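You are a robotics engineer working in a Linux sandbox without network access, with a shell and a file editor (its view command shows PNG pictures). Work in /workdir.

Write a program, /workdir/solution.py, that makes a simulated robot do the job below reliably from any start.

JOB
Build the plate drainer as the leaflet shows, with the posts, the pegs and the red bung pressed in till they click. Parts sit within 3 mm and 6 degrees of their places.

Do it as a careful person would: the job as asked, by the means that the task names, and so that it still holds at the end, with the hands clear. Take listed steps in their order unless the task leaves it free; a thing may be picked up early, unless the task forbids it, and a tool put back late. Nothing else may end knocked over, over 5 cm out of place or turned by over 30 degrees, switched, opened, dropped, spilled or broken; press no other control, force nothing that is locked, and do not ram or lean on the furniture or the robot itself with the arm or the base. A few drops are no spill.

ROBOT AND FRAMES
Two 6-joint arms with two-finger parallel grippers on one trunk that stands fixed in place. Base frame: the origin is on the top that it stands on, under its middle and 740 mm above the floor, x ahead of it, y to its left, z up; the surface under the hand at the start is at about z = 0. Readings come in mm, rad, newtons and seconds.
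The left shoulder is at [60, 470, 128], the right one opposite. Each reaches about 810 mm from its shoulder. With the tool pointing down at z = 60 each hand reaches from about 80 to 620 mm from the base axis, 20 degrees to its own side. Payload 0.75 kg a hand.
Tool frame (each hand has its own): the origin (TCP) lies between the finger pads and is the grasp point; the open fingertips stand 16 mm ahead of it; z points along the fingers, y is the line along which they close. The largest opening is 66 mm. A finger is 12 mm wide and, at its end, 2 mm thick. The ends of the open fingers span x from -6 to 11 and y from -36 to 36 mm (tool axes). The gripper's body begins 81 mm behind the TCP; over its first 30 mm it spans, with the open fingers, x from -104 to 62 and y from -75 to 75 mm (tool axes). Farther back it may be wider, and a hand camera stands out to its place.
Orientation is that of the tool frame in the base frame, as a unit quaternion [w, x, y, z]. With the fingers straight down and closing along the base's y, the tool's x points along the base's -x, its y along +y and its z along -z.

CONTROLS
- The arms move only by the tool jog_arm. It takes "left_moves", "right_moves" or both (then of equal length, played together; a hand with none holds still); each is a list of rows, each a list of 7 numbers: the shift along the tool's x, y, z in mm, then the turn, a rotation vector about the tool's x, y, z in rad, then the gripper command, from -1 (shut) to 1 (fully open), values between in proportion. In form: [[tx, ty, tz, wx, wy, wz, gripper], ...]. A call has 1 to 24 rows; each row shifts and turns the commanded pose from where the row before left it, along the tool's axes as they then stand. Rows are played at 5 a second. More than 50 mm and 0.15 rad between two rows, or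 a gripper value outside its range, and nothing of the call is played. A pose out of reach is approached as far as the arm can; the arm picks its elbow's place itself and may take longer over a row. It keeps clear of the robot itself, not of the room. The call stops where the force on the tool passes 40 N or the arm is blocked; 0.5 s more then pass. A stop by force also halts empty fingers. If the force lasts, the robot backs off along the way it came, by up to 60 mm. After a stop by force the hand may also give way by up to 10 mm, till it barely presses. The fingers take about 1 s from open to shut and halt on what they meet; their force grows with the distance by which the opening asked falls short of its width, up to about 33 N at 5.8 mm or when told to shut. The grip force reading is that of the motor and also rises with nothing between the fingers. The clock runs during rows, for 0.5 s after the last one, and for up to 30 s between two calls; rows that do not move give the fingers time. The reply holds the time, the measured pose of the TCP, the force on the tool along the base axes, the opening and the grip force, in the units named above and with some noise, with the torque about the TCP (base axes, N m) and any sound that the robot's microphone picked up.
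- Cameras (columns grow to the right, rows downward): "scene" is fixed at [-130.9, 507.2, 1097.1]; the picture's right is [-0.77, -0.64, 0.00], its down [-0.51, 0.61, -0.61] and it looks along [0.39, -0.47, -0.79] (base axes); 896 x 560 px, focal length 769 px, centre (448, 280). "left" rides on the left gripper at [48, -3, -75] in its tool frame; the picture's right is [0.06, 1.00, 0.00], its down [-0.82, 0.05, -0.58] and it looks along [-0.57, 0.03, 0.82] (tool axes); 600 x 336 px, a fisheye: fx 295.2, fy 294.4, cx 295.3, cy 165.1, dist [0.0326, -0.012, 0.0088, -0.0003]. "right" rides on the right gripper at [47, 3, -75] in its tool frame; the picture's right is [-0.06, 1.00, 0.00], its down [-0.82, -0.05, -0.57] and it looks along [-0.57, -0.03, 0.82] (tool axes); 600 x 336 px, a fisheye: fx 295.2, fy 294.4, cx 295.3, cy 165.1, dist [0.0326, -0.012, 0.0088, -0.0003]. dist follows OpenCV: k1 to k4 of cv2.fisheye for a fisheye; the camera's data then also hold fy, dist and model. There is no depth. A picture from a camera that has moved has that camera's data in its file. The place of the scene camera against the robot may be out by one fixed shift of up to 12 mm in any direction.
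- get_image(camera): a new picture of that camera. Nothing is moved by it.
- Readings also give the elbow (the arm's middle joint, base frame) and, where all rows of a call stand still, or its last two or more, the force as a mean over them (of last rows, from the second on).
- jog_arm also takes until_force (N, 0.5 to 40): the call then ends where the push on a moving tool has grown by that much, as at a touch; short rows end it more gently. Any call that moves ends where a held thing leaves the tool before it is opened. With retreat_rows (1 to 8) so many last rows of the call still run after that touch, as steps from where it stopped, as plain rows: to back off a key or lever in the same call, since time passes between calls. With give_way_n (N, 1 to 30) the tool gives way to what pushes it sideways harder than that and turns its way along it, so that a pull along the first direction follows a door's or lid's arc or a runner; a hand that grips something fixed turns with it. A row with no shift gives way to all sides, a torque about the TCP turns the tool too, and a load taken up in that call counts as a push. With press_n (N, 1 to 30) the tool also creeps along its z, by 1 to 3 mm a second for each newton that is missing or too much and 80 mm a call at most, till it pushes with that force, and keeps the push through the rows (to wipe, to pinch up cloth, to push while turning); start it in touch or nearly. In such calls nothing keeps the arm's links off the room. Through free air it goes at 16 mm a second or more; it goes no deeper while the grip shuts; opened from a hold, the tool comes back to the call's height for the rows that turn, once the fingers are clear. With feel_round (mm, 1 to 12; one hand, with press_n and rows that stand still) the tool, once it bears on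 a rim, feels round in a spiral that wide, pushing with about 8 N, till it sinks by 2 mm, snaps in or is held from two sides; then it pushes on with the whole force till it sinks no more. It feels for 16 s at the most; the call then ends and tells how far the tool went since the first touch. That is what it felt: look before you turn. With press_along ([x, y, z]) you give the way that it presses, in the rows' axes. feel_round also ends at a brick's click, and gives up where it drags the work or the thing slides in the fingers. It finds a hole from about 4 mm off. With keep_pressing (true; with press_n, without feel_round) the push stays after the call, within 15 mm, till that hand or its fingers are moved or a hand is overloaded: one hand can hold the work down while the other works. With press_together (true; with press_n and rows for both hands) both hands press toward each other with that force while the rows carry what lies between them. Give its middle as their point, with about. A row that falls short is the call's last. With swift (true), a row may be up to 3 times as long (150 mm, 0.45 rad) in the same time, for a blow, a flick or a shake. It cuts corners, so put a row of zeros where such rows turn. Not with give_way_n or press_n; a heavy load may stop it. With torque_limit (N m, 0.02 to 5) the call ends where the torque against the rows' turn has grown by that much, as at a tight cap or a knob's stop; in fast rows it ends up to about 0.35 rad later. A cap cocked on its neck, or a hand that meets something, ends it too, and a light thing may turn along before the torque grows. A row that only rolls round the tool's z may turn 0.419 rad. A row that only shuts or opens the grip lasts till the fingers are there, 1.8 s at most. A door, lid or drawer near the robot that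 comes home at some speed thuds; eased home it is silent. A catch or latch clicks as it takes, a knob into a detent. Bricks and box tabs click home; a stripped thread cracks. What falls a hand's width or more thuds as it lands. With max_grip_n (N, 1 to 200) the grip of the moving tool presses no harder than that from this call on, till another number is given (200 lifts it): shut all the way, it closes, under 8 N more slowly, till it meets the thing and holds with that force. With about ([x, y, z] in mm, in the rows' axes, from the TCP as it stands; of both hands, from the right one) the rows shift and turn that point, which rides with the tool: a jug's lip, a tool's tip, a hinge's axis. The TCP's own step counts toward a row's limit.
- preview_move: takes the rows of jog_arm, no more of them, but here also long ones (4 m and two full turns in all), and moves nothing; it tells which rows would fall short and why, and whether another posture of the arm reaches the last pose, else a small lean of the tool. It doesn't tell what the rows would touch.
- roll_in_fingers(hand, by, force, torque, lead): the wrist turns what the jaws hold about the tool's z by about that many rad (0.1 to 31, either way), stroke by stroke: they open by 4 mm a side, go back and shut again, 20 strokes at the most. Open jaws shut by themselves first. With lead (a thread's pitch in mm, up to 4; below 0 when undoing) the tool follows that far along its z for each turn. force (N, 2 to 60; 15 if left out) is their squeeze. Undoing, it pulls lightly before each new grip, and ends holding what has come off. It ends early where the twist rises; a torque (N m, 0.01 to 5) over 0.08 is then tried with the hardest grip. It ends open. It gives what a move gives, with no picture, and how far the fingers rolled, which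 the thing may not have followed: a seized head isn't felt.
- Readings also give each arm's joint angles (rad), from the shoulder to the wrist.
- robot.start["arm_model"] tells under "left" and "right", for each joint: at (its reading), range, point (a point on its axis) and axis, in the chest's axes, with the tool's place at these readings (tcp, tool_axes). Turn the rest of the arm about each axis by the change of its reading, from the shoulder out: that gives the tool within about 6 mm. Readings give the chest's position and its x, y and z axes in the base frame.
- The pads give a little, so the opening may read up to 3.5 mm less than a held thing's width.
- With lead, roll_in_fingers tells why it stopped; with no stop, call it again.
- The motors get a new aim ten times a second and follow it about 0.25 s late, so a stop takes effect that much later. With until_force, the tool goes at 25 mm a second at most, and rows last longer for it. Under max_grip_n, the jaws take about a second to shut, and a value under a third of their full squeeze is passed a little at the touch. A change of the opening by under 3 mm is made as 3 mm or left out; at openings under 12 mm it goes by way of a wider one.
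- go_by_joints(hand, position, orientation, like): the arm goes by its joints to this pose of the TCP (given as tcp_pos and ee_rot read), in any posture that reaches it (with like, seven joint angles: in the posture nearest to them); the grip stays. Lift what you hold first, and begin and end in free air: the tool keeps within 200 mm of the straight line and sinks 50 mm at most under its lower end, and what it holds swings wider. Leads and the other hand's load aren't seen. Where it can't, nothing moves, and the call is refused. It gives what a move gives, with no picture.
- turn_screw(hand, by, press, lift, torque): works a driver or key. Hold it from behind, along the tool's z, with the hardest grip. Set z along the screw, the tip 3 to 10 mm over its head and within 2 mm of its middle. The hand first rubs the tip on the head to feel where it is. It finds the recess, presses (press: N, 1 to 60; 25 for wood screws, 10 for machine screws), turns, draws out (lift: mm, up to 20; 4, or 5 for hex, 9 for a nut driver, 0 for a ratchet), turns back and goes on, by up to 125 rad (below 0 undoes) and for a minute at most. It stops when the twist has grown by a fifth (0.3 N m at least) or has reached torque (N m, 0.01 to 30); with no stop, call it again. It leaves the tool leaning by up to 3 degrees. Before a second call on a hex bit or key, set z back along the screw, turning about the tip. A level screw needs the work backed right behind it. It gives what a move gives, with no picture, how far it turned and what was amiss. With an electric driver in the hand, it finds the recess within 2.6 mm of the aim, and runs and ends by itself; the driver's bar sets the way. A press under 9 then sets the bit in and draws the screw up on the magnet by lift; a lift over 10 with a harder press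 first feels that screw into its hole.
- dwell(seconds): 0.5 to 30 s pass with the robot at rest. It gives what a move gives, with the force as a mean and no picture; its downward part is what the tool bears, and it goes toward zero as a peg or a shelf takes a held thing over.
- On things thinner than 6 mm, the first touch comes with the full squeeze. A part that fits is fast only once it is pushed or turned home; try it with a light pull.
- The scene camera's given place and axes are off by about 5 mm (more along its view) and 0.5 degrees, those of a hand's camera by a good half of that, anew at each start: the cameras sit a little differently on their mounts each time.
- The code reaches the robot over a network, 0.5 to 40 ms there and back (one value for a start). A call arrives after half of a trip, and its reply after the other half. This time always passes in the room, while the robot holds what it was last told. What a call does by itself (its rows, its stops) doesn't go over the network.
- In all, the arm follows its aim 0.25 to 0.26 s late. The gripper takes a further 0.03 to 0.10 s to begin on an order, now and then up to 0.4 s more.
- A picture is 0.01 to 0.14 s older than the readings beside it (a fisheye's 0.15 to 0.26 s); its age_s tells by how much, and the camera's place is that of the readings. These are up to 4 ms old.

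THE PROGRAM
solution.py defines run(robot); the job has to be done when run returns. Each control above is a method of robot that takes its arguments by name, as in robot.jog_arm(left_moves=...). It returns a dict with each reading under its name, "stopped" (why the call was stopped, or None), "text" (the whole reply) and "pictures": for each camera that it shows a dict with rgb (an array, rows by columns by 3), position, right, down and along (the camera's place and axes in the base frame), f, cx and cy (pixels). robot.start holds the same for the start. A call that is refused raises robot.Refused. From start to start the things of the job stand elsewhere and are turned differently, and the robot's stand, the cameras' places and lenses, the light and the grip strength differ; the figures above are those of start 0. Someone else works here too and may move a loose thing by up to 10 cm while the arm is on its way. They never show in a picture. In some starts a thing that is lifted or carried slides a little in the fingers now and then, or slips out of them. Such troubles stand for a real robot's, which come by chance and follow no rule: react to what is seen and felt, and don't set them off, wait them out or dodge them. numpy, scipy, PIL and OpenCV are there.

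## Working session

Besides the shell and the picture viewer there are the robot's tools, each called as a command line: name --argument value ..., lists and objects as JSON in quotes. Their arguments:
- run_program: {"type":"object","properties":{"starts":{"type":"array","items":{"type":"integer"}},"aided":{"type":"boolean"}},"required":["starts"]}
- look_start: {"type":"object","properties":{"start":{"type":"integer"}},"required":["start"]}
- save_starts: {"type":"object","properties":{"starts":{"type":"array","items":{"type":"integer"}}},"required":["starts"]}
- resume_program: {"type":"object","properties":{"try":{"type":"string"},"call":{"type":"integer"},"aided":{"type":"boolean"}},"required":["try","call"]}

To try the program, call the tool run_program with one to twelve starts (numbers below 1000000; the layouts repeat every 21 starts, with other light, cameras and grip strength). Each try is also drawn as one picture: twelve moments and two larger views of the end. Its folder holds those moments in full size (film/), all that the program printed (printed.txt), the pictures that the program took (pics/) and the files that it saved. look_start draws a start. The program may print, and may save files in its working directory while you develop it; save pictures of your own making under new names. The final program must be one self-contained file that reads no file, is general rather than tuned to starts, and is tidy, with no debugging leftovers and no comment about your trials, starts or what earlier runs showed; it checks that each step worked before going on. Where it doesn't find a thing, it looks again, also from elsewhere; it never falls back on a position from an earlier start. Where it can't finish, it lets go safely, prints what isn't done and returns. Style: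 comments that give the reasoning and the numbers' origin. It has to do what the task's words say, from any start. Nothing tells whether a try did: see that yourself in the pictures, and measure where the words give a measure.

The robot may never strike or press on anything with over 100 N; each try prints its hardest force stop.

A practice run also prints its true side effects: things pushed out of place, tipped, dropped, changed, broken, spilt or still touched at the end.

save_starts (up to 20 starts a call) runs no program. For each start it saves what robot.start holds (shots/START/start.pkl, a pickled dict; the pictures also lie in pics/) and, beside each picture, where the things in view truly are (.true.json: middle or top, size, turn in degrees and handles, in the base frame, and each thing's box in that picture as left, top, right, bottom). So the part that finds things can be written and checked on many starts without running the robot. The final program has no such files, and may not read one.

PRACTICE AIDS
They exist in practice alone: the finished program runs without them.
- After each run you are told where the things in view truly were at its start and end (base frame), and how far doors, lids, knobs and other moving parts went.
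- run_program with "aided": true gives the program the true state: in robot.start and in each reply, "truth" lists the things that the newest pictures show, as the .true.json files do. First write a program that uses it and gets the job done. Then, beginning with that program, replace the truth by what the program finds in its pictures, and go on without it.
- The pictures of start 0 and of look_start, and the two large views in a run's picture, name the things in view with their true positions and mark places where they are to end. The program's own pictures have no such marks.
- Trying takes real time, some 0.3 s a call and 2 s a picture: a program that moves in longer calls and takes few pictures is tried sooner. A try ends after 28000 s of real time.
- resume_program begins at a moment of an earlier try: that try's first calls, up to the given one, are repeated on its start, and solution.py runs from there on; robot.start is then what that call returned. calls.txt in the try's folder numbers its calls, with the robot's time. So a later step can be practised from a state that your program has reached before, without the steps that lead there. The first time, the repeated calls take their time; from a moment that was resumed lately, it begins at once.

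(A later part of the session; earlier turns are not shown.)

```bash
cd /workdir; cat src/60_chart* src/70_space* src/75_bench*
```

```text
# ---------------------------------------------------------------------------------------------
# The chart: one Kalman filter for the errors of both arms and the places of all things.
# ---------------------------------------------------------------------------------------------

def flat(mm, degrees):
    """The covariance of a pose that stays on the table."""
    return spread((mm, mm, 0), (0, 0, degrees))


class Thing:
    """Its seat is its pose in the frame of what holds it: a hand, another thing or the table."""

    def __init__(self, kind, seat, holder=None):
        self.kind, self.seat, self.holder, self.lost = kind, seat, holder, False

    @property
    def place(self):
        return self.seat if self.holder is None else self.holder.place @ self.seat

    @property
    def root(self):
        return self.holder.root if isinstance(self.holder, Thing) else self


class Chart:
    # What the model of an arm leaves unexplained in one picture, taken at the wrist.
    ARM_NOISE = carry(shift(z=-100)) @ spread(0.3, 0.08) @ carry(shift(z=-100)).T

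    def __init__(self, arms):
        self.slots, self.covariance = {}, np.zeros((0, 0))
        for arm in arms:
            self.enter(arm, np.diag(arm.ERRORS ** 2))

    def enter(self, key, covariance):
        """Start, or start again, the estimate for an arm or a thing."""
        if key not in self.slots:
            self.slots[key] = np.arange(len(covariance)) + len(self.covariance)
            self.covariance = np.pad(self.covariance, (0, len(covariance)))
        self.covariance[self.slots[key], :] = self.covariance[:, self.slots[key]] = 0
        self.loosen(key, covariance)

    def loosen(self, key, covariance):
        self.covariance[np.ix_(self.slots[key], self.slots[key])] += covariance

    def expect(self, photo, thing):
        """A thing's pose in the camera's frame, its slopes by the state, and the arms' own noise."""
        view = inverse(photo.camera) @ thing.place
        slopes, noise = np.zeros((6, len(self.covariance))), np.zeros((6, 6))
        link, within = thing, np.eye(4)
        while isinstance(link, Thing):
            slopes[:, self.slots[link]] = carry(inverse(within))
            link, within = link.holder, link.seat @ within
        # A hand's camera sees what that hand holds whatever the arm's errors are.
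        if link is not photo.arm:
            hands = [(photo.arm, photo.angles, -carry(inverse(photo.arm.mount @ view)))]
            hands += [(link, link.angles, carry(inverse(within)))] if link else []
            for arm, angles, lever in hands:
                slopes[:, self.slots[arm]] = lever @ arm.error_slopes(angles)
                noise += lever @ self.ARM_NOISE @ lever.T
        return view, slopes, noise + spread(0.02, 0.01)

    def guess(self, photo, thing):
        """Where a thing should show in a picture, and the covariance of that."""
        view, slopes, noise = self.expect(photo, thing)
        return view, slopes @ self.covariance @ slopes.T + noise

    def apply(self, step):
        for key, slot in self.slots.items():
            if isinstance(key, Thing):
                key.seat = key.seat @ nudge(step[slot])
            else:
                key.errors = key.errors + step[slot]

    def absorb(self, photo, thing, fit):
        """Update the chart by a fit. Returns False, changing nothing, if the two can't be squared."""
        # However many edge points there are, the shapes themselves are good to about 0.1 mm only.
        error = np.linalg.inv(fit.information + np.linalg.inv(spread(300, 200))) + spread(0.1, 0.03)
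        before = {key: dict(vars(key)) for key in self.slots}
        step = np.zeros(len(self.covariance))
        for _ in range(3):
            view, slopes, noise = self.expect(photo, thing)
            news = six_of(inverse(view) @ fit.place) + slopes @ step
            trust = np.linalg.inv(slopes @ self.covariance @ slopes.T + noise + error)
            gain = self.covariance @ slopes.T @ trust
            change = gain @ news - step
            self.apply(change)
            step += change
            if abs(slopes @ change)[:3].max() < 1.5:
                break
        if news @ trust @ news > 60:
            for key, values in before.items():
                vars(key).update(values)
            return False
        self.covariance = self.covariance - gain @ slopes @ self.covariance
        self.covariance = (self.covariance + self.covariance.T) / 2
        return True


# ---------------------------------------------------------------------------------------------
# Planning: postures and ways that keep an arm clear of everything known.
# ---------------------------------------------------------------------------------------------

FAR, NEAR = 16.0, 2.5       # clearances: for quick moves (the tool sags by up to 10 mm), for slow ones
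STANDOFF = 60.0             # the hand comes straight at a part, and leaves it, over this distance


def strain(angles):
    """How unhandy a posture is: a stretched arm and a straight or twisted wrist place badly."""
    return (2 * max(0.9 - angles[2], 0) + 2 * max(0.8 - angles[4], 0) + 0.4 * abs(angles[3])
            + max(abs(angles[5]) - 2.3, 0) + 2 * max(angles[2] - 2.4, 0))


def effort(a, b):
    return float(np.linalg.norm((a - b) * (1, 1, 1, 0.4, 0.5, 0.3)))


def load(opening, part=None, seat=None):
    """Balls, in the tool's frame, for the hand and what it holds."""
    balls = hand_balls(round(opening))
    return balls if part is None else np.vstack([balls, moved_balls(part.seat if seat is None else seat, part.kind.shape.balls)])


class Space:
    """A snapshot of what one arm has to keep clear of."""

    def __init__(self, arm, things, other_arm):
        self.arm, self.other_arm = arm, other_arm
        self.solids = [(thing.kind, inverse(thing.place)) for thing in things]
        bounds = np.array([thing.kind.shape.bounds for thing in things])
        self.middles = np.array([moved(thing.place, b.mean(0)) for thing, b in zip(things, bounds)])
        self.halves = np.array([abs(thing.place[:3, :3]) @ (b[1] - b[0]) / 2 for thing, b in zip(things, bounds)])

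    @staticmethod
    def between(a, b):
        return (np.linalg.norm(a[:, None, :3] - b[:, :3], axis=2) - a[:, 3:] - b[:, 3]).min()

    def gap(self, balls, enough):
        outside = np.maximum(abs(balls[:, None, :3] - self.middles) - self.halves, 0)
        rough = (np.linalg.norm(outside, axis=2) - balls[:, 3:]).min(0)
        # Fingertips may graze the table when they take something off it.
        least = min(enough, (balls[:, 2] - balls[:, 3]).min() + NEAR + 1)
        for (kind, back), distance in zip(self.solids, rough):
            if distance < least + kind.berth:
                least = kind.shape.gap(moved_balls(back, balls), least + kind.berth) - kind.berth
        return least

    def clearance(self, angles, in_hand, enough=60.0):
        balls = self.arm.balls(angles, in_hand)
        links, hand = balls[:-len(in_hand)], balls[-len(in_hand):]
        # Links are drawn generously, so the hand may come right up to those of its own arm.
        own = self.between(links[:-3], hand) + 20
        return min(self.gap(balls, enough), own, self.between(balls, self.other_arm) - 6)

    def stretch(self, first, last, in_hand, seed=None):
        """The postures at both ends of a straight move, and its clearance; None if it won't do."""
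        count, path, least = int(np.linalg.norm(last[:3, 3] - first[:3, 3]) / 15) + 2, [seed], FAR
        for share in np.linspace(0, 1, count):
            path.append(self.arm.solve(blend(first, last, share), path[-1]))
            if self.arm.ease(path[-1]) < 0:
                return None
            least = min(least, self.clearance(path[-1], in_hand, least))
            if least < NEAR:
                return None
        return path[1], path[-1], least

    def passable(self, a, b, in_hand, want):
        """Whether the joints may run straight from a to b; tight ends must widen out on the way."""
        def room(angles):
            # Small things on the table aren't charted, so the hand stays over them between its ends.
            hand = moved_balls(self.arm.true_pose(angles), in_hand)
            return min(self.clearance(angles, in_hand), (hand[:, 2] - hand[:, 3]).min() - 25)

        ends = [room(angles) - 1.5 for angles in (a, b)]
        probes = np.array([self.arm.balls(angles, in_hand)[:, :3] for angles in np.linspace(a, b, 5)])
        length = 4 * np.linalg.norm(np.diff(probes, axis=0), axis=2).max() + 1e-6
        gone = 0.0
        while gone < length:
            need = min(want - 1.5, ends[0] + 0.1 * gone, ends[1] + 0.1 * (length - gone))
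            spare = room(a + (b - a) * gone / length) - need
            if spare < 0:
                return False
            gone += max(spare, 8)
        return True

    def route(self, goal, in_hand, want):
        """The cheapest way to a posture over a few higher or drawn-in ones, or None."""
        start, arm = self.arm.angles, self.arm
        if self.passable(start, goal, in_hand, want):
            return [goal]
        anchors = [start, goal, (start + goal) / 2]
        vias = [arm.solve(shift(z=rise) @ arm.true_pose(q), q) for q in anchors for rise in (50, 110, 170)]
        vias += [q - np.array([0, lean, 0, 0, 0, 0]) for q in anchors for lean in (0.15, 0.35)]
        random = np.random.default_rng(0)
        for _ in range(3):
            nodes = [start, goal] + [q for q in vias if arm.ease(q) > 0 and self.clearance(q, in_hand, want) >= want]
            queue, reached = [(0.0, 0.0, [0])], set()
            while queue:
                _, cost, path = heapq.heappop(queue)
                leg = [nodes[i] for i in path[-2:]]
                if path[-1] in reached or (len(leg) == 2 and not self.passable(*leg, in_hand, want)):
                    continue
                if path[-1] == 1:
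                    return [nodes[i] for i in path[1:]]
                reached.add(path[-1])
                for i in set(range(len(nodes))) - reached:
                    further = cost + effort(nodes[path[-1]], nodes[i]) + 0.05
                    heapq.heappush(queue, (further + effort(nodes[i], goal), further, path + [i]))
            vias += [start + (goal - start) * random.uniform(-0.2, 1.2, 6) + random.normal((0, -0.2, 0, 0, 0, 0), 0.25)
                     for _ in range(20)]
        return None

    def visits(self, frame, kind, grasp, seat, rise, count=5):
        """Ways to have a hand at a part that stands at `frame`: (cost, turn), the best first.

        The open hand must be able to come and go along its fingers, and the shut one to carry the
        part, which has the pose `seat` in the hand, straight up or down over `rise`.
        """
        postures = [(self.arm.posture(frame @ turn @ inverse(seat)), turn) for turn in kind.turns]
        postures = sorted((p for p in postures if self.arm.ease(p[0]) > -0.25), key=lambda p: strain(p[0]))
        found, shut = [], load(grasp.width)
        for rough, turn in postures:
            tool = frame @ turn @ inverse(seat)
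            coming = self.stretch(tool, tool @ shift(z=-STANDOFF), load(grasp.opening), rough)
            lifting = coming and self.stretch(tool, shift(z=rise) @ tool, shut, coming[0])
            if lifting:
                found.append((strain(coming[0]) + 4 / min(coming[2], lifting[2]), turn))
                if len(found) == count:
                    break
        return sorted(found, key=lambda visit: visit[0])


# ---------------------------------------------------------------------------------------------
# The bench: both arms, the things found so far, and looking at them.
# ---------------------------------------------------------------------------------------------

class Bench:
    # The line of sight, in the camera's frame, through the middle of the band above the fingers.
    SIGHT = unit((0, -0.3, 1))

    def __init__(self, robot):
        self.left, self.right = self.arms = Arm(robot, "left"), Arm(robot, "right")
        self.chart, self.things = Chart(self.arms), [Thing(TRUNK, np.eye(4))]

    def add(self, kind, seat, doubt, holder=None):
        thing = Thing(kind, seat, holder)
        self.things.append(thing)
        self.chart.enter(thing, doubt)
        return thing

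    @property
    def known(self):
        return [thing for thing in self.things if not thing.root.lost]

    def all(self, kind):
        return [thing for thing in self.things if thing.kind is kind]

    def contents(self, holder):
        return [thing for thing in self.things if thing.holder is holder]

    def other(self, arm):
        return self.right if arm is self.left else self.left

    def load(self, arm):
        return load(max(arm.gap, arm.opening), *self.contents(arm))

    def space(self, arm, *skip, other_angles=None):
        other = self.other(arm)
        things = [thing for thing in self.known if thing not in skip and thing.holder is not arm]
        return Space(arm, things, other.balls(other.angles if other_angles is None else other_angles, load(other.gap)))

    def travel(self, arm, goal):
        """Go to a posture, round whatever is in the way."""
        for want, speed in ((FAR, 200), (FAR / 2, 60)) if arm.ease(goal) > -0.09 else ():
            route = self.space(arm).route(goal, self.load(arm), want)
            if route:
                return arm.follow(route, speed)
        raise Trouble(f"the {arm.side} arm finds no free way")

    def parking(self, arm):
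        """A posture high on an arm's own side, out of the other's way."""
        side = 1 if arm is self.left else -1
        return arm.solve(pose((290, side * 370, 270), pointing(-side * 25)))

    def park(self, arm):
        if effort(arm.angles, self.parking(arm)) > 0.1:
            self.travel(arm, self.parking(arm))

    def viewpoints(self, arm, target, distance, pitches=(-10, 10, 28, 45), rolls=(0,), berth=0.0):
        """Postures from which a point is in plain view, the nearest first."""
        space, in_hand, options = self.space(arm), self.load(arm), []
        for yaw, pitch, roll in product(range(-180, 180, 20), pitches, rolls):
            axes = pointing(yaw, pitch, roll)
            tool = pose(target - axes @ moved(arm.mount, self.SIGHT * distance), axes)
            rough = arm.posture(tool)
            if arm.ease(rough) > 0:
                options.append((effort(arm.angles, rough) + strain(rough) + abs(pitch - 10) / 100, tool, rough))
        for _, tool, rough in sorted(options, key=lambda option: option[0]):
            angles = arm.solve(tool, rough)
            if arm.ease(angles) > 0 and space.clearance(angles, in_hand, FAR + 4) > FAR + 3:
                if space.between(arm.balls(angles, in_hand), space.other_arm) > berth:
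                    yield angles

    def whole(self, thing):
        """A thing's shape and the things that this stands for: packed parts count with their holder."""
        shape, members = thing.kind.shape, self.contents(thing) if thing.kind in PACKED else []
        for member in members:
            shape = shape.plus(member.kind.shape, member.seat)
        return shape, [thing] + members

    def in_front(self, photo, members):
        """Everything else that may hide edges in a picture, the other arm included."""
        back, other, body = inverse(photo.camera), self.other(photo.arm), Shape()
        balls = other.balls(other.angles, load(other.gap))
        body.bars = np.c_[balls[:, :3] - balls[:, 3:] * Z, balls[:, :3] + balls[:, 3:] * Z, balls[:, 3] + 1]
        return [(body, back)] + [(thing.kind.shape, back @ thing.place) for thing in self.known if thing not in members]

    def measure(self, photo, thing):
        shape, members = self.whole(thing)
        return photo.search(shape, *self.chart.guess(photo, thing), self.in_front(photo, members))

    def see(self, photo, thing, least=0.5):
        """Correct the chart by a thing's edges in a picture. Returns whether it showed as expected."""
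        fit = self.measure(photo, thing)
        return fit.count >= 20 and fit.support >= least and self.chart.absorb(photo, thing, fit)
```

```bash
cd /workdir; cat src/77_survey* src/80_handling*
```

```text
# ---------------------------------------------------------------------------------------------
# The survey: finding the things, the walls and the arms' errors.
# ---------------------------------------------------------------------------------------------

class Surveyor(Bench):
    # High over the table and between the shoulders, where nothing that stands on it can be met:
    # the tool's position, then its yaw and pitch. Together they show all that the arms can reach.
    OVERVIEWS = {"right": [((200, -240, 290), (10, -22)), ((270, -240, 310), (5, -3)), ((330, -250, 340), (0, 13)),
                           ((290, -330, 320), (-75, 5)), ((250, -130, 300), (70, 0))],
                 "left": [((200, 160, 270), (-10, -20)), ((260, 150, 290), (-5, -2)), ((320, 150, 320), (0, 14)),
                          ((290, 260, 310), (60, 8)), ((260, 100, 300), (-75, 5))]}

    def overview(self, swing=0.0):
        photos = []
        for arm in self.right, self.left:
            self.park(self.other(arm))
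            for position, (yaw, pitch) in self.OVERVIEWS[arm.side]:
                with suppress(Trouble):
                    self.travel(arm, arm.solve(pose(position, pointing(yaw + swing, pitch))))
                    photos.append(arm.photograph())
        return photos

    def close_up(self, arm, point, distance, unlike=(), rolls=(0,)):
        """A picture of a point from a posture unlike some earlier pictures', or None."""
        self.park(self.other(arm))
        fresh = (angles for angles in self.viewpoints(arm, point, distance, rolls=rolls)
                 if all(photo.arm is not arm or np.linalg.norm((angles - photo.angles) * (1, 1, 1, 1, 1, 0.5)) > 0.75
                        for photo in unlike))
        for angles in islice(fresh, 3):
            with suppress(Trouble):
                self.travel(arm, angles)
                return arm.photograph()
        return None

    def arm_by(self, point):
        """The arm whose shoulder is nearer."""
        return self.left if point[1] > 0 else self.right

    def sightings(self, thing, photos):
        """Where the paints of a thing, or of what it holds, suggest that it stands: (photo, pose)."""
        shape, members = self.whole(thing)
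        bodies, (low, high) = {}, shape.bounds + [[-12], [12]]
        for member in members:
            if member.kind.paint:
                points = moved(inverse(thing.place) @ member.place, member.kind.painted)
                bodies[member.kind.paint] = np.vstack([bodies.get(member.kind.paint, points[:0]), points])
        corners = np.array([(low[0], low[1], 0), (high[0], low[1], 0), (high[0], high[1], 0), (low[0], high[1], 0)])
        halo = np.vstack([Shape.between(a, b, sum(high[:2] - low[:2]) / 14)[0] for a, b in zip(corners, np.roll(corners, 1, 0))])
        swing = 0.25 if thing.kind is LEAFLET else np.pi       # a leaflet faces its reader
        found = [(score, photo, place) for photo in photos
                 for score, place in photo.scan(inverse(photo.camera), bodies, halo, photo.arm.wood, swing)]
        found = sorted((f for f in found if f[0] > 0.1 and self.vacant(thing, f[2])), key=lambda f: -f[0])
        return [f[1:] for f in found[:8]]

    def vacant(self, thing, place):
        """Whether a thing could stand at a place, going by the others known."""
        middle = np.array([[*moved(place, thing.kind.shape.bounds.mean(0))[:2], 3, 0]])
        return all(other.kind.shape.gap(moved_balls(inverse(other.place), middle), 9) > 8
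                   for other in self.known if other.root is not thing)

    def find(self, thing, photos):
        """Look for a thing anywhere on the table in some pictures, and chart it."""
        def put(place, mm, degrees):
            thing.seat = on_table(*place[:2, 3], heading(place))
            self.chart.enter(thing, flat(mm, degrees))

        def merit_in_all(candidate):
            put(candidate[1].camera @ candidate[0].place, 3, 1.5)
            return sum(self.measure(photo, thing).merit for photo in photos)

        candidates = []
        for photo, place in self.sightings(thing, photos):
            # Paint alone doesn't tell which way round these stand.
            for turn in {BASE: (0, 180), BLOCK: (0, 180), CADDY: (0, 30, 60, 90, 120, 150)}.get(thing.kind, (0,)):
                put(place @ spin(Z, turn * DEG), 8, 10 if thing.kind is CADDY else 5)
                fit = self.measure(photo, thing)
                if fit.support > 0.5 and fit.count >= 20:
                    candidates.append((fit, photo))
        candidates = sorted(candidates, key=lambda candidate: -candidate[0].merit)[:5]
        for fit, photo in sorted(candidates, key=merit_in_all, reverse=True):
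            put(photo.camera @ fit.place, 100, 30)
            if self.chart.absorb(photo, thing, fit):
                for other in photos:
                    if other is not photo:
                        self.see(other, thing)
                thing.lost = False
                return True
        return False

    def find_room(self, photos):
        """The table ends where its wood gives way to the paler walls along a whole line."""
        xs, ys = np.arange(180, 1000, 3.0), np.arange(400, -900, -3.0)
        grid, blueness = np.dstack(np.meshgrid(xs, ys, 0, indexing="ij")), np.full((len(xs), len(ys)), np.nan)
        for photo in photos:
            seen = moved(inverse(photo.camera), grid)
            pixels = photo.project(seen).astype(np.float32)
            tint = cv2.remap(photo.tints[..., 0], pixels, None, cv2.INTER_LINEAR) - photo.arm.wood[0]
            # A spot that looks like wood from anywhere is wood; from elsewhere it may be hidden.
            blueness = np.fmin(blueness, np.where(photo.shows(pixels) & (np.linalg.norm(seen, axis=2) < 750), tint, np.nan))

        def edge(lines, places):
            level = np.array([np.nanpercentile(line, 12) if np.isfinite(line).sum() > 40 else np.nan
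                              for line in np.clip(lines, -0.03, 0.2)])
            steps = [level[i + 2:i + 12].min() - level[i - 8:i - 1].max() for i in range(8, len(level) - 12)]
            return places[8 + np.nanargmax(steps)]

        beyond_arm = ys < self.right.chain.points[0, 1]
        right = edge(blueness.T[beyond_arm], ys[beyond_arm])
        room = self.add(ROOM, on_table(edge(blueness[:, ys > right], xs), right, 0), flat(5, 1.5))
        for photo in photos:
            self.see(photo, room, 0.3)

    def expect(self, kind):
        """Chart a thing that has yet to be found, with what comes packed in it."""
        thing = self.add(kind, np.eye(4), flat(100, 30))
        thing.lost = True
        for part, seat in PACKED.get(kind, ()):
            self.add(part, seat, spread(0.2, 0.3), thing)
        return thing

    def hunt(self, thing, last=None):
        """Look for a thing that is lost: round its last place, if it had one, then everywhere."""
        thing.lost, photos = True, []
        spots = [np.array([x, y, 0.0]) for x in (140, 340, 540) for y in range(-500, 400, 200)]
        if last is not None:
            spots = [last] * 3 + sorted(spots, key=lambda spot: np.linalg.norm(spot - last))
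        for spot in spots:
            photo = self.close_up(self.arm_by(spot), spot, 330, [p for p in photos if spot is last])
            photos += [photo] * (photo is not None)
            if photo and self.find(thing, [photo]) and self.confirm(thing, [photo]):
                return
            thing.lost = True
        raise Trouble(f"the {thing.kind.name} can't be found")

    def confirm(self, thing, unlike=()):
        """Check from close by that a thing is where the chart has it, and what it seemed."""
        photos, middle = list(unlike), moved(thing.place, self.whole(thing)[0].bounds.mean(0))
        for distance in (240, 300):
            photo = self.close_up(self.arm_by(middle), middle, distance, photos)
            if photo and self.see(photo, thing, 0.55):
                return True
            photos += [photo] * (photo is not None)
        return False

    def calibrate(self, base):
        """Pictures of the base from varied postures pin down the errors of each arm."""
        for arm, further in (self.left, 40), (self.right, 0):
            photos = []
            for x, distance in (0, 290), (-40, 260), (40, 300), (0, 240):
                point = moved(base.place, (x if arm is self.right else -60, 0, 16))
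                photo = self.close_up(arm, point, distance + further, photos, rolls=(-22, 0, 22))
                if photo and self.see(photo, base):
                    photos.append(photo)

    def survey(self):
        for arm in self.arms:
            arm.find_fingers()
        base = self.expect(BASE)
        for swing in (0, 20, -20):
            photos = self.overview(swing)
            if self.find(base, photos):
                break
        else:
            raise Trouble("the base can't be found")
        self.find_room(photos)
        for kind in (LEAFLET, LEAFLET, STAND, BLOCK, CADDY, BUNG, LONG_RAIL, LONG_RAIL, SHORT_RAIL, SHORT_RAIL):
            self.find(self.expect(kind), photos)
        self.calibrate(base)
        for thing in self.things:
            if thing.holder is None and thing.kind not in (TRUNK, ROOM, LEAFLET, BASE) and (thing.lost or not self.confirm(thing)):
                with suppress(Trouble):
                    self.hunt(thing, None if thing.lost else thing.place[:3, 3])
        return base


# ---------------------------------------------------------------------------------------------
# Handling: taking a part, fitting it and pressing it home.
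# ---------------------------------------------------------------------------------------------

class Lost(Trouble):
    """A thing is not where the chart has it."""

    def __init__(self, thing, why):
        super().__init__(f"the {thing.kind.name} {why}")
        self.thing = thing


class Seat:
    """Where a part belongs: a pose on a holder, `depth` mm below the mouth that it enters."""

    def __init__(self, kind, holder, where, depth):
        self.kind, self.holder, self.where, self.depth = kind, holder, where, depth

    @property
    def place(self):
        return self.where if self.holder is None else self.holder.place @ self.where

    def misfit(self, part):
        """How far the part's tips are from their places, sideways and upward, and its tilt."""
        off = inverse(self.place) @ part.place
        tips = min((moved(off @ turn, self.kind.tips) - self.kind.tips for turn in self.kind.turns),
                   key=lambda miss: abs(miss).max())
        return np.hypot(tips[:, 0], tips[:, 1]).max(), tips[:, 2].max(), tilt(off)


class Handler(Surveyor):
    CLEAR = 20.0        # parts are lifted this far above what they stood in

    def look(self, arm, *things, least=0.45):
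        photo = arm.photograph()
        return [self.see(photo, thing, least) for thing in things]

    def jostle(self, thing, mm):
        """Allow for a thing that stands on the table having been pushed a little."""
        self.chart.loosen(thing, flat(mm, mm / 3))

    def slacken(self, part, mm):
        """Allow for a held part having slid between the pads, and turned about its grasp."""
        lever = carry(inverse(part.seat) @ shift(PAD_X, 0, 8))
        about_x = 1.5 * mm if part.kind is HOOP else 0.4 * mm
        self.chart.loosen(part, lever @ spread(np.array([1, 0.3, 1]) * mm, np.array([about_x, 1.5 * mm, 0.4 * mm])) @ lever.T)

    def reach_for(self, arm, part, grasp, turn):
        """Bring the open hand to a grasp on a part, which is measured anew from close by."""
        def goal(back):
            return part.place @ turn @ grasp.tool @ shift(z=-back)

        arm.open_to(grasp.opening)
        self.travel(arm, arm.solve(goal(STANDOFF)))
        for _ in range(3):
            self.locate(arm, part)
            if np.linalg.norm(pose_error(goal(STANDOFF), arm.place)[:3]) < 8:
                break
            self.travel(arm, arm.solve(goal(STANDOFF)))
        arm.go(goal(14), speed=100)
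        arm.go(goal(5), speed=60)
        arm.settle(goal(0), 1.2, tries=3)
        return six_of(inverse(goal(0)) @ arm.place)

    def locate(self, arm, part):
        """Measure a part, and what it stands in, in a new picture."""
        photo = arm.photograph()
        for mm in (1.5, 10):
            if isinstance(part.root.holder, Arm):
                self.slacken(part, mm / 2)
            else:
                self.jostle(part.root, mm)
            if self.see(photo, part.root, 0.45):
                if part is not part.root:
                    self.see(photo, part, 0.45)
                return
        raise Lost(part.root, "is not where it was seen")

    def pick(self, arm, part, grasp, turn):
        giver, source = part.holder if isinstance(part.holder, Arm) else None, part.root
        rise = self.rise(part)
        miss = self.reach_for(arm, part, grasp, turn)
        arm.open_to(0)
        # The pads give a little: the gap reads up to 3.5 mm less than the part's width.
        if not max(grasp.width - 3.5, 0.7) < arm.gap < grasp.width + 2.5:
            self.withdraw(arm, grasp)
            raise Lost(source, "did not come between the fingers")
        part.holder, part.seat = arm, shift(-miss[0], 0, -miss[2]) @ inverse(grasp.tool)
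        self.chart.enter(part, spread(0.3, 0.3))
        self.slacken(part, 1.5)
        if giver:
            self.withdraw(giver, giver.grasp)
            self.park(giver)
        else:
            arm.go(shift(z=rise) @ arm.place, speed=60)
        if source is not part:
            self.jostle(source, 2)
        arm.grasp = grasp

    def rise(self, part):
        """How far a part has to be lifted to be clear of what it stands in."""
        if not isinstance(part.holder, Thing):
            return self.CLEAR + 10
        return self.CLEAR + {HOOP: 28, DIVIDER: 20 if part.holder.kind is STAND else 82}.get(part.kind, 18)

    def withdraw(self, arm, grasp):
        arm.open_to(grasp.opening)
        arm.go(arm.place @ shift(z=-STANDOFF), speed=80)

    def watch(self, watcher, part):
        """Put a hand where its camera sees most of a part that the other hand holds."""
        def worth(angles):
            photo = watcher.imagine(angles)
            view = inverse(photo.camera) @ part.place
            points = photo.edges(part.kind.shape, view, self.in_front(photo, [part]))[0]
            low = points[:, 2] < 45
            return (low.sum() + 0.3 * len(points)) / np.linalg.norm(view[:3, 3])

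        foot = part.place[:3, 3]
        options = [angles for distance in (210, 280, 370, 470)
                   for angles in islice(self.viewpoints(watcher, foot, distance, (25, 40, 52, 64), berth=45), 8)]
        for angles in sorted(options, key=worth, reverse=True)[:3]:
            try:
                return self.travel(watcher, angles)
            except Trouble:
                continue

    def lower(self, arm, part, goal, depth):
        """Lead the part's tips into the mouth. Returns False if they come to rest on its rim."""
        def miss():
            off = moved(part.place, part.kind.tips) - moved(goal(depth) @ part.seat, part.kind.tips)
            return np.hypot(off[:, 0], off[:, 1]).max(), off[:, 2].mean()

        # All steps go downward, so that the joints' friction stays the same from one to the next.
        for height in (10, 7, 5, 3.5, 2.5, 1.8):
            arm.go(goal(depth + height), speed=50)
            if height <= 5 and miss()[0] < 0.6:
                break
        free = arm.push
        for height in (1, -1.5, -4, -6.5):
            arm.go(goal(depth + height), speed=50)
            if miss()[1] < -3.5 or arm.push > free + 5:
                break
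        return miss()[1] < min(-3.5, 0) or depth < 10

    def press(self, arm, most, travel):
        """Push down till a click, till so many newtons, or till the tool has sunk by `travel`."""
        reference, arm.sounds = arm.place, ""
        for _ in range(12):
            arm.bear_down(reference, min(6, most + 1 - arm.push))
            if "snap" in arm.sounds or arm.push > most - 1 or reference[2, 3] - arm.place[2, 3] > travel:
                break
        # Take the load off before the fingers open, or the hand would drop as they do.
        for _ in range(3):
            if arm.push > 6:
                arm.bear_down(reference, 2 - arm.push)
        return "snap" in arm.sounds

    def fit(self, arm, part, seat):
        """Put the held part into its seat. Returns whether a click was heard."""
        kind, depth, watcher = part.kind, seat.depth, self.other(arm)
        visits = self.space(arm).visits(seat.place, kind, arm.grasp, part.seat, depth + self.CLEAR)
        if not visits:
            raise Trouble(f"the {kind.name} can't be fitted as it is held")

        def goal(height):
            return shift(z=height) @ seat.place @ visits[0][1] @ inverse(part.seat)

        self.travel(arm, arm.solve(goal(depth + self.CLEAR)))
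        self.watch(watcher, part)
        clicked = False
        for attempt in range(6):
            self.jostle(seat.holder.root, 1)
            self.slacken(part, 1.5)
            holders = [seat.holder.root, seat.holder] if seat.holder is not seat.holder.root else [seat.holder]
            self.look(arm, *holders, part, least=0.35)
            self.look(watcher, *holders, part, least=0.35)
            arm.go(goal(depth + 14), speed=60)
            self.look(arm, *holders, part, least=0.35)
            if self.lower(arm, part, goal, depth):
                break
            arm.go(goal(depth + self.CLEAR), speed=60)
        else:
            raise Trouble(f"the {kind.name} does not go in")
        height = arm.place[2, 3] - goal(0)[2, 3]
        stop = 6 if kind.presses else 1
        if height > stop + 1:
            arm.go(shift(z=stop - height) @ arm.place, speed=60)
        if kind.presses:
            clicked = self.press(arm, 33, 13)
        part.holder, part.seat = seat.holder, seat.where @ visits[0][1]
        self.chart.enter(part, spread((0.7, 0.7, 3), 1.2))
        self.withdraw(arm, arm.grasp)
        return clicked

    def inspect(self, part, seat):
        self.jostle(seat.holder.root, 2)
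        seen = [self.look(arm, seat.holder.root, part)[1] for arm in self.arms]
        return any(seen), seat.misfit(part)

    def press_home(self, arm, part):
        """Bear on a part that stands in its socket with the fingers' ends."""
        grasp, turn = self.best(self.holds(arm, part, part.place, 0, part.kind.presses))
        self.reach_for(arm, part, grasp, turn)
        arm.open_to(0)
        clicked = self.press(arm, 36, 16)
        self.withdraw(arm, grasp)
        return clicked

    def holds(self, arm, part, place, rise, grasps):
        """Those of the grasps that work on the part if it stands at a place: {grasp: (cost, turn)}."""
        space, found = self.space(arm, part), {}
        for grasp in grasps:
            for cost, turn in space.visits(place, part.kind, grasp, inverse(grasp.tool), rise)[:1]:
                found[grasp] = grasp.cost + cost, turn
        return found

    @staticmethod
    def best(holds):
        grasp = min(holds, key=lambda g: holds[g][0])
        return grasp, holds[grasp][1]
```

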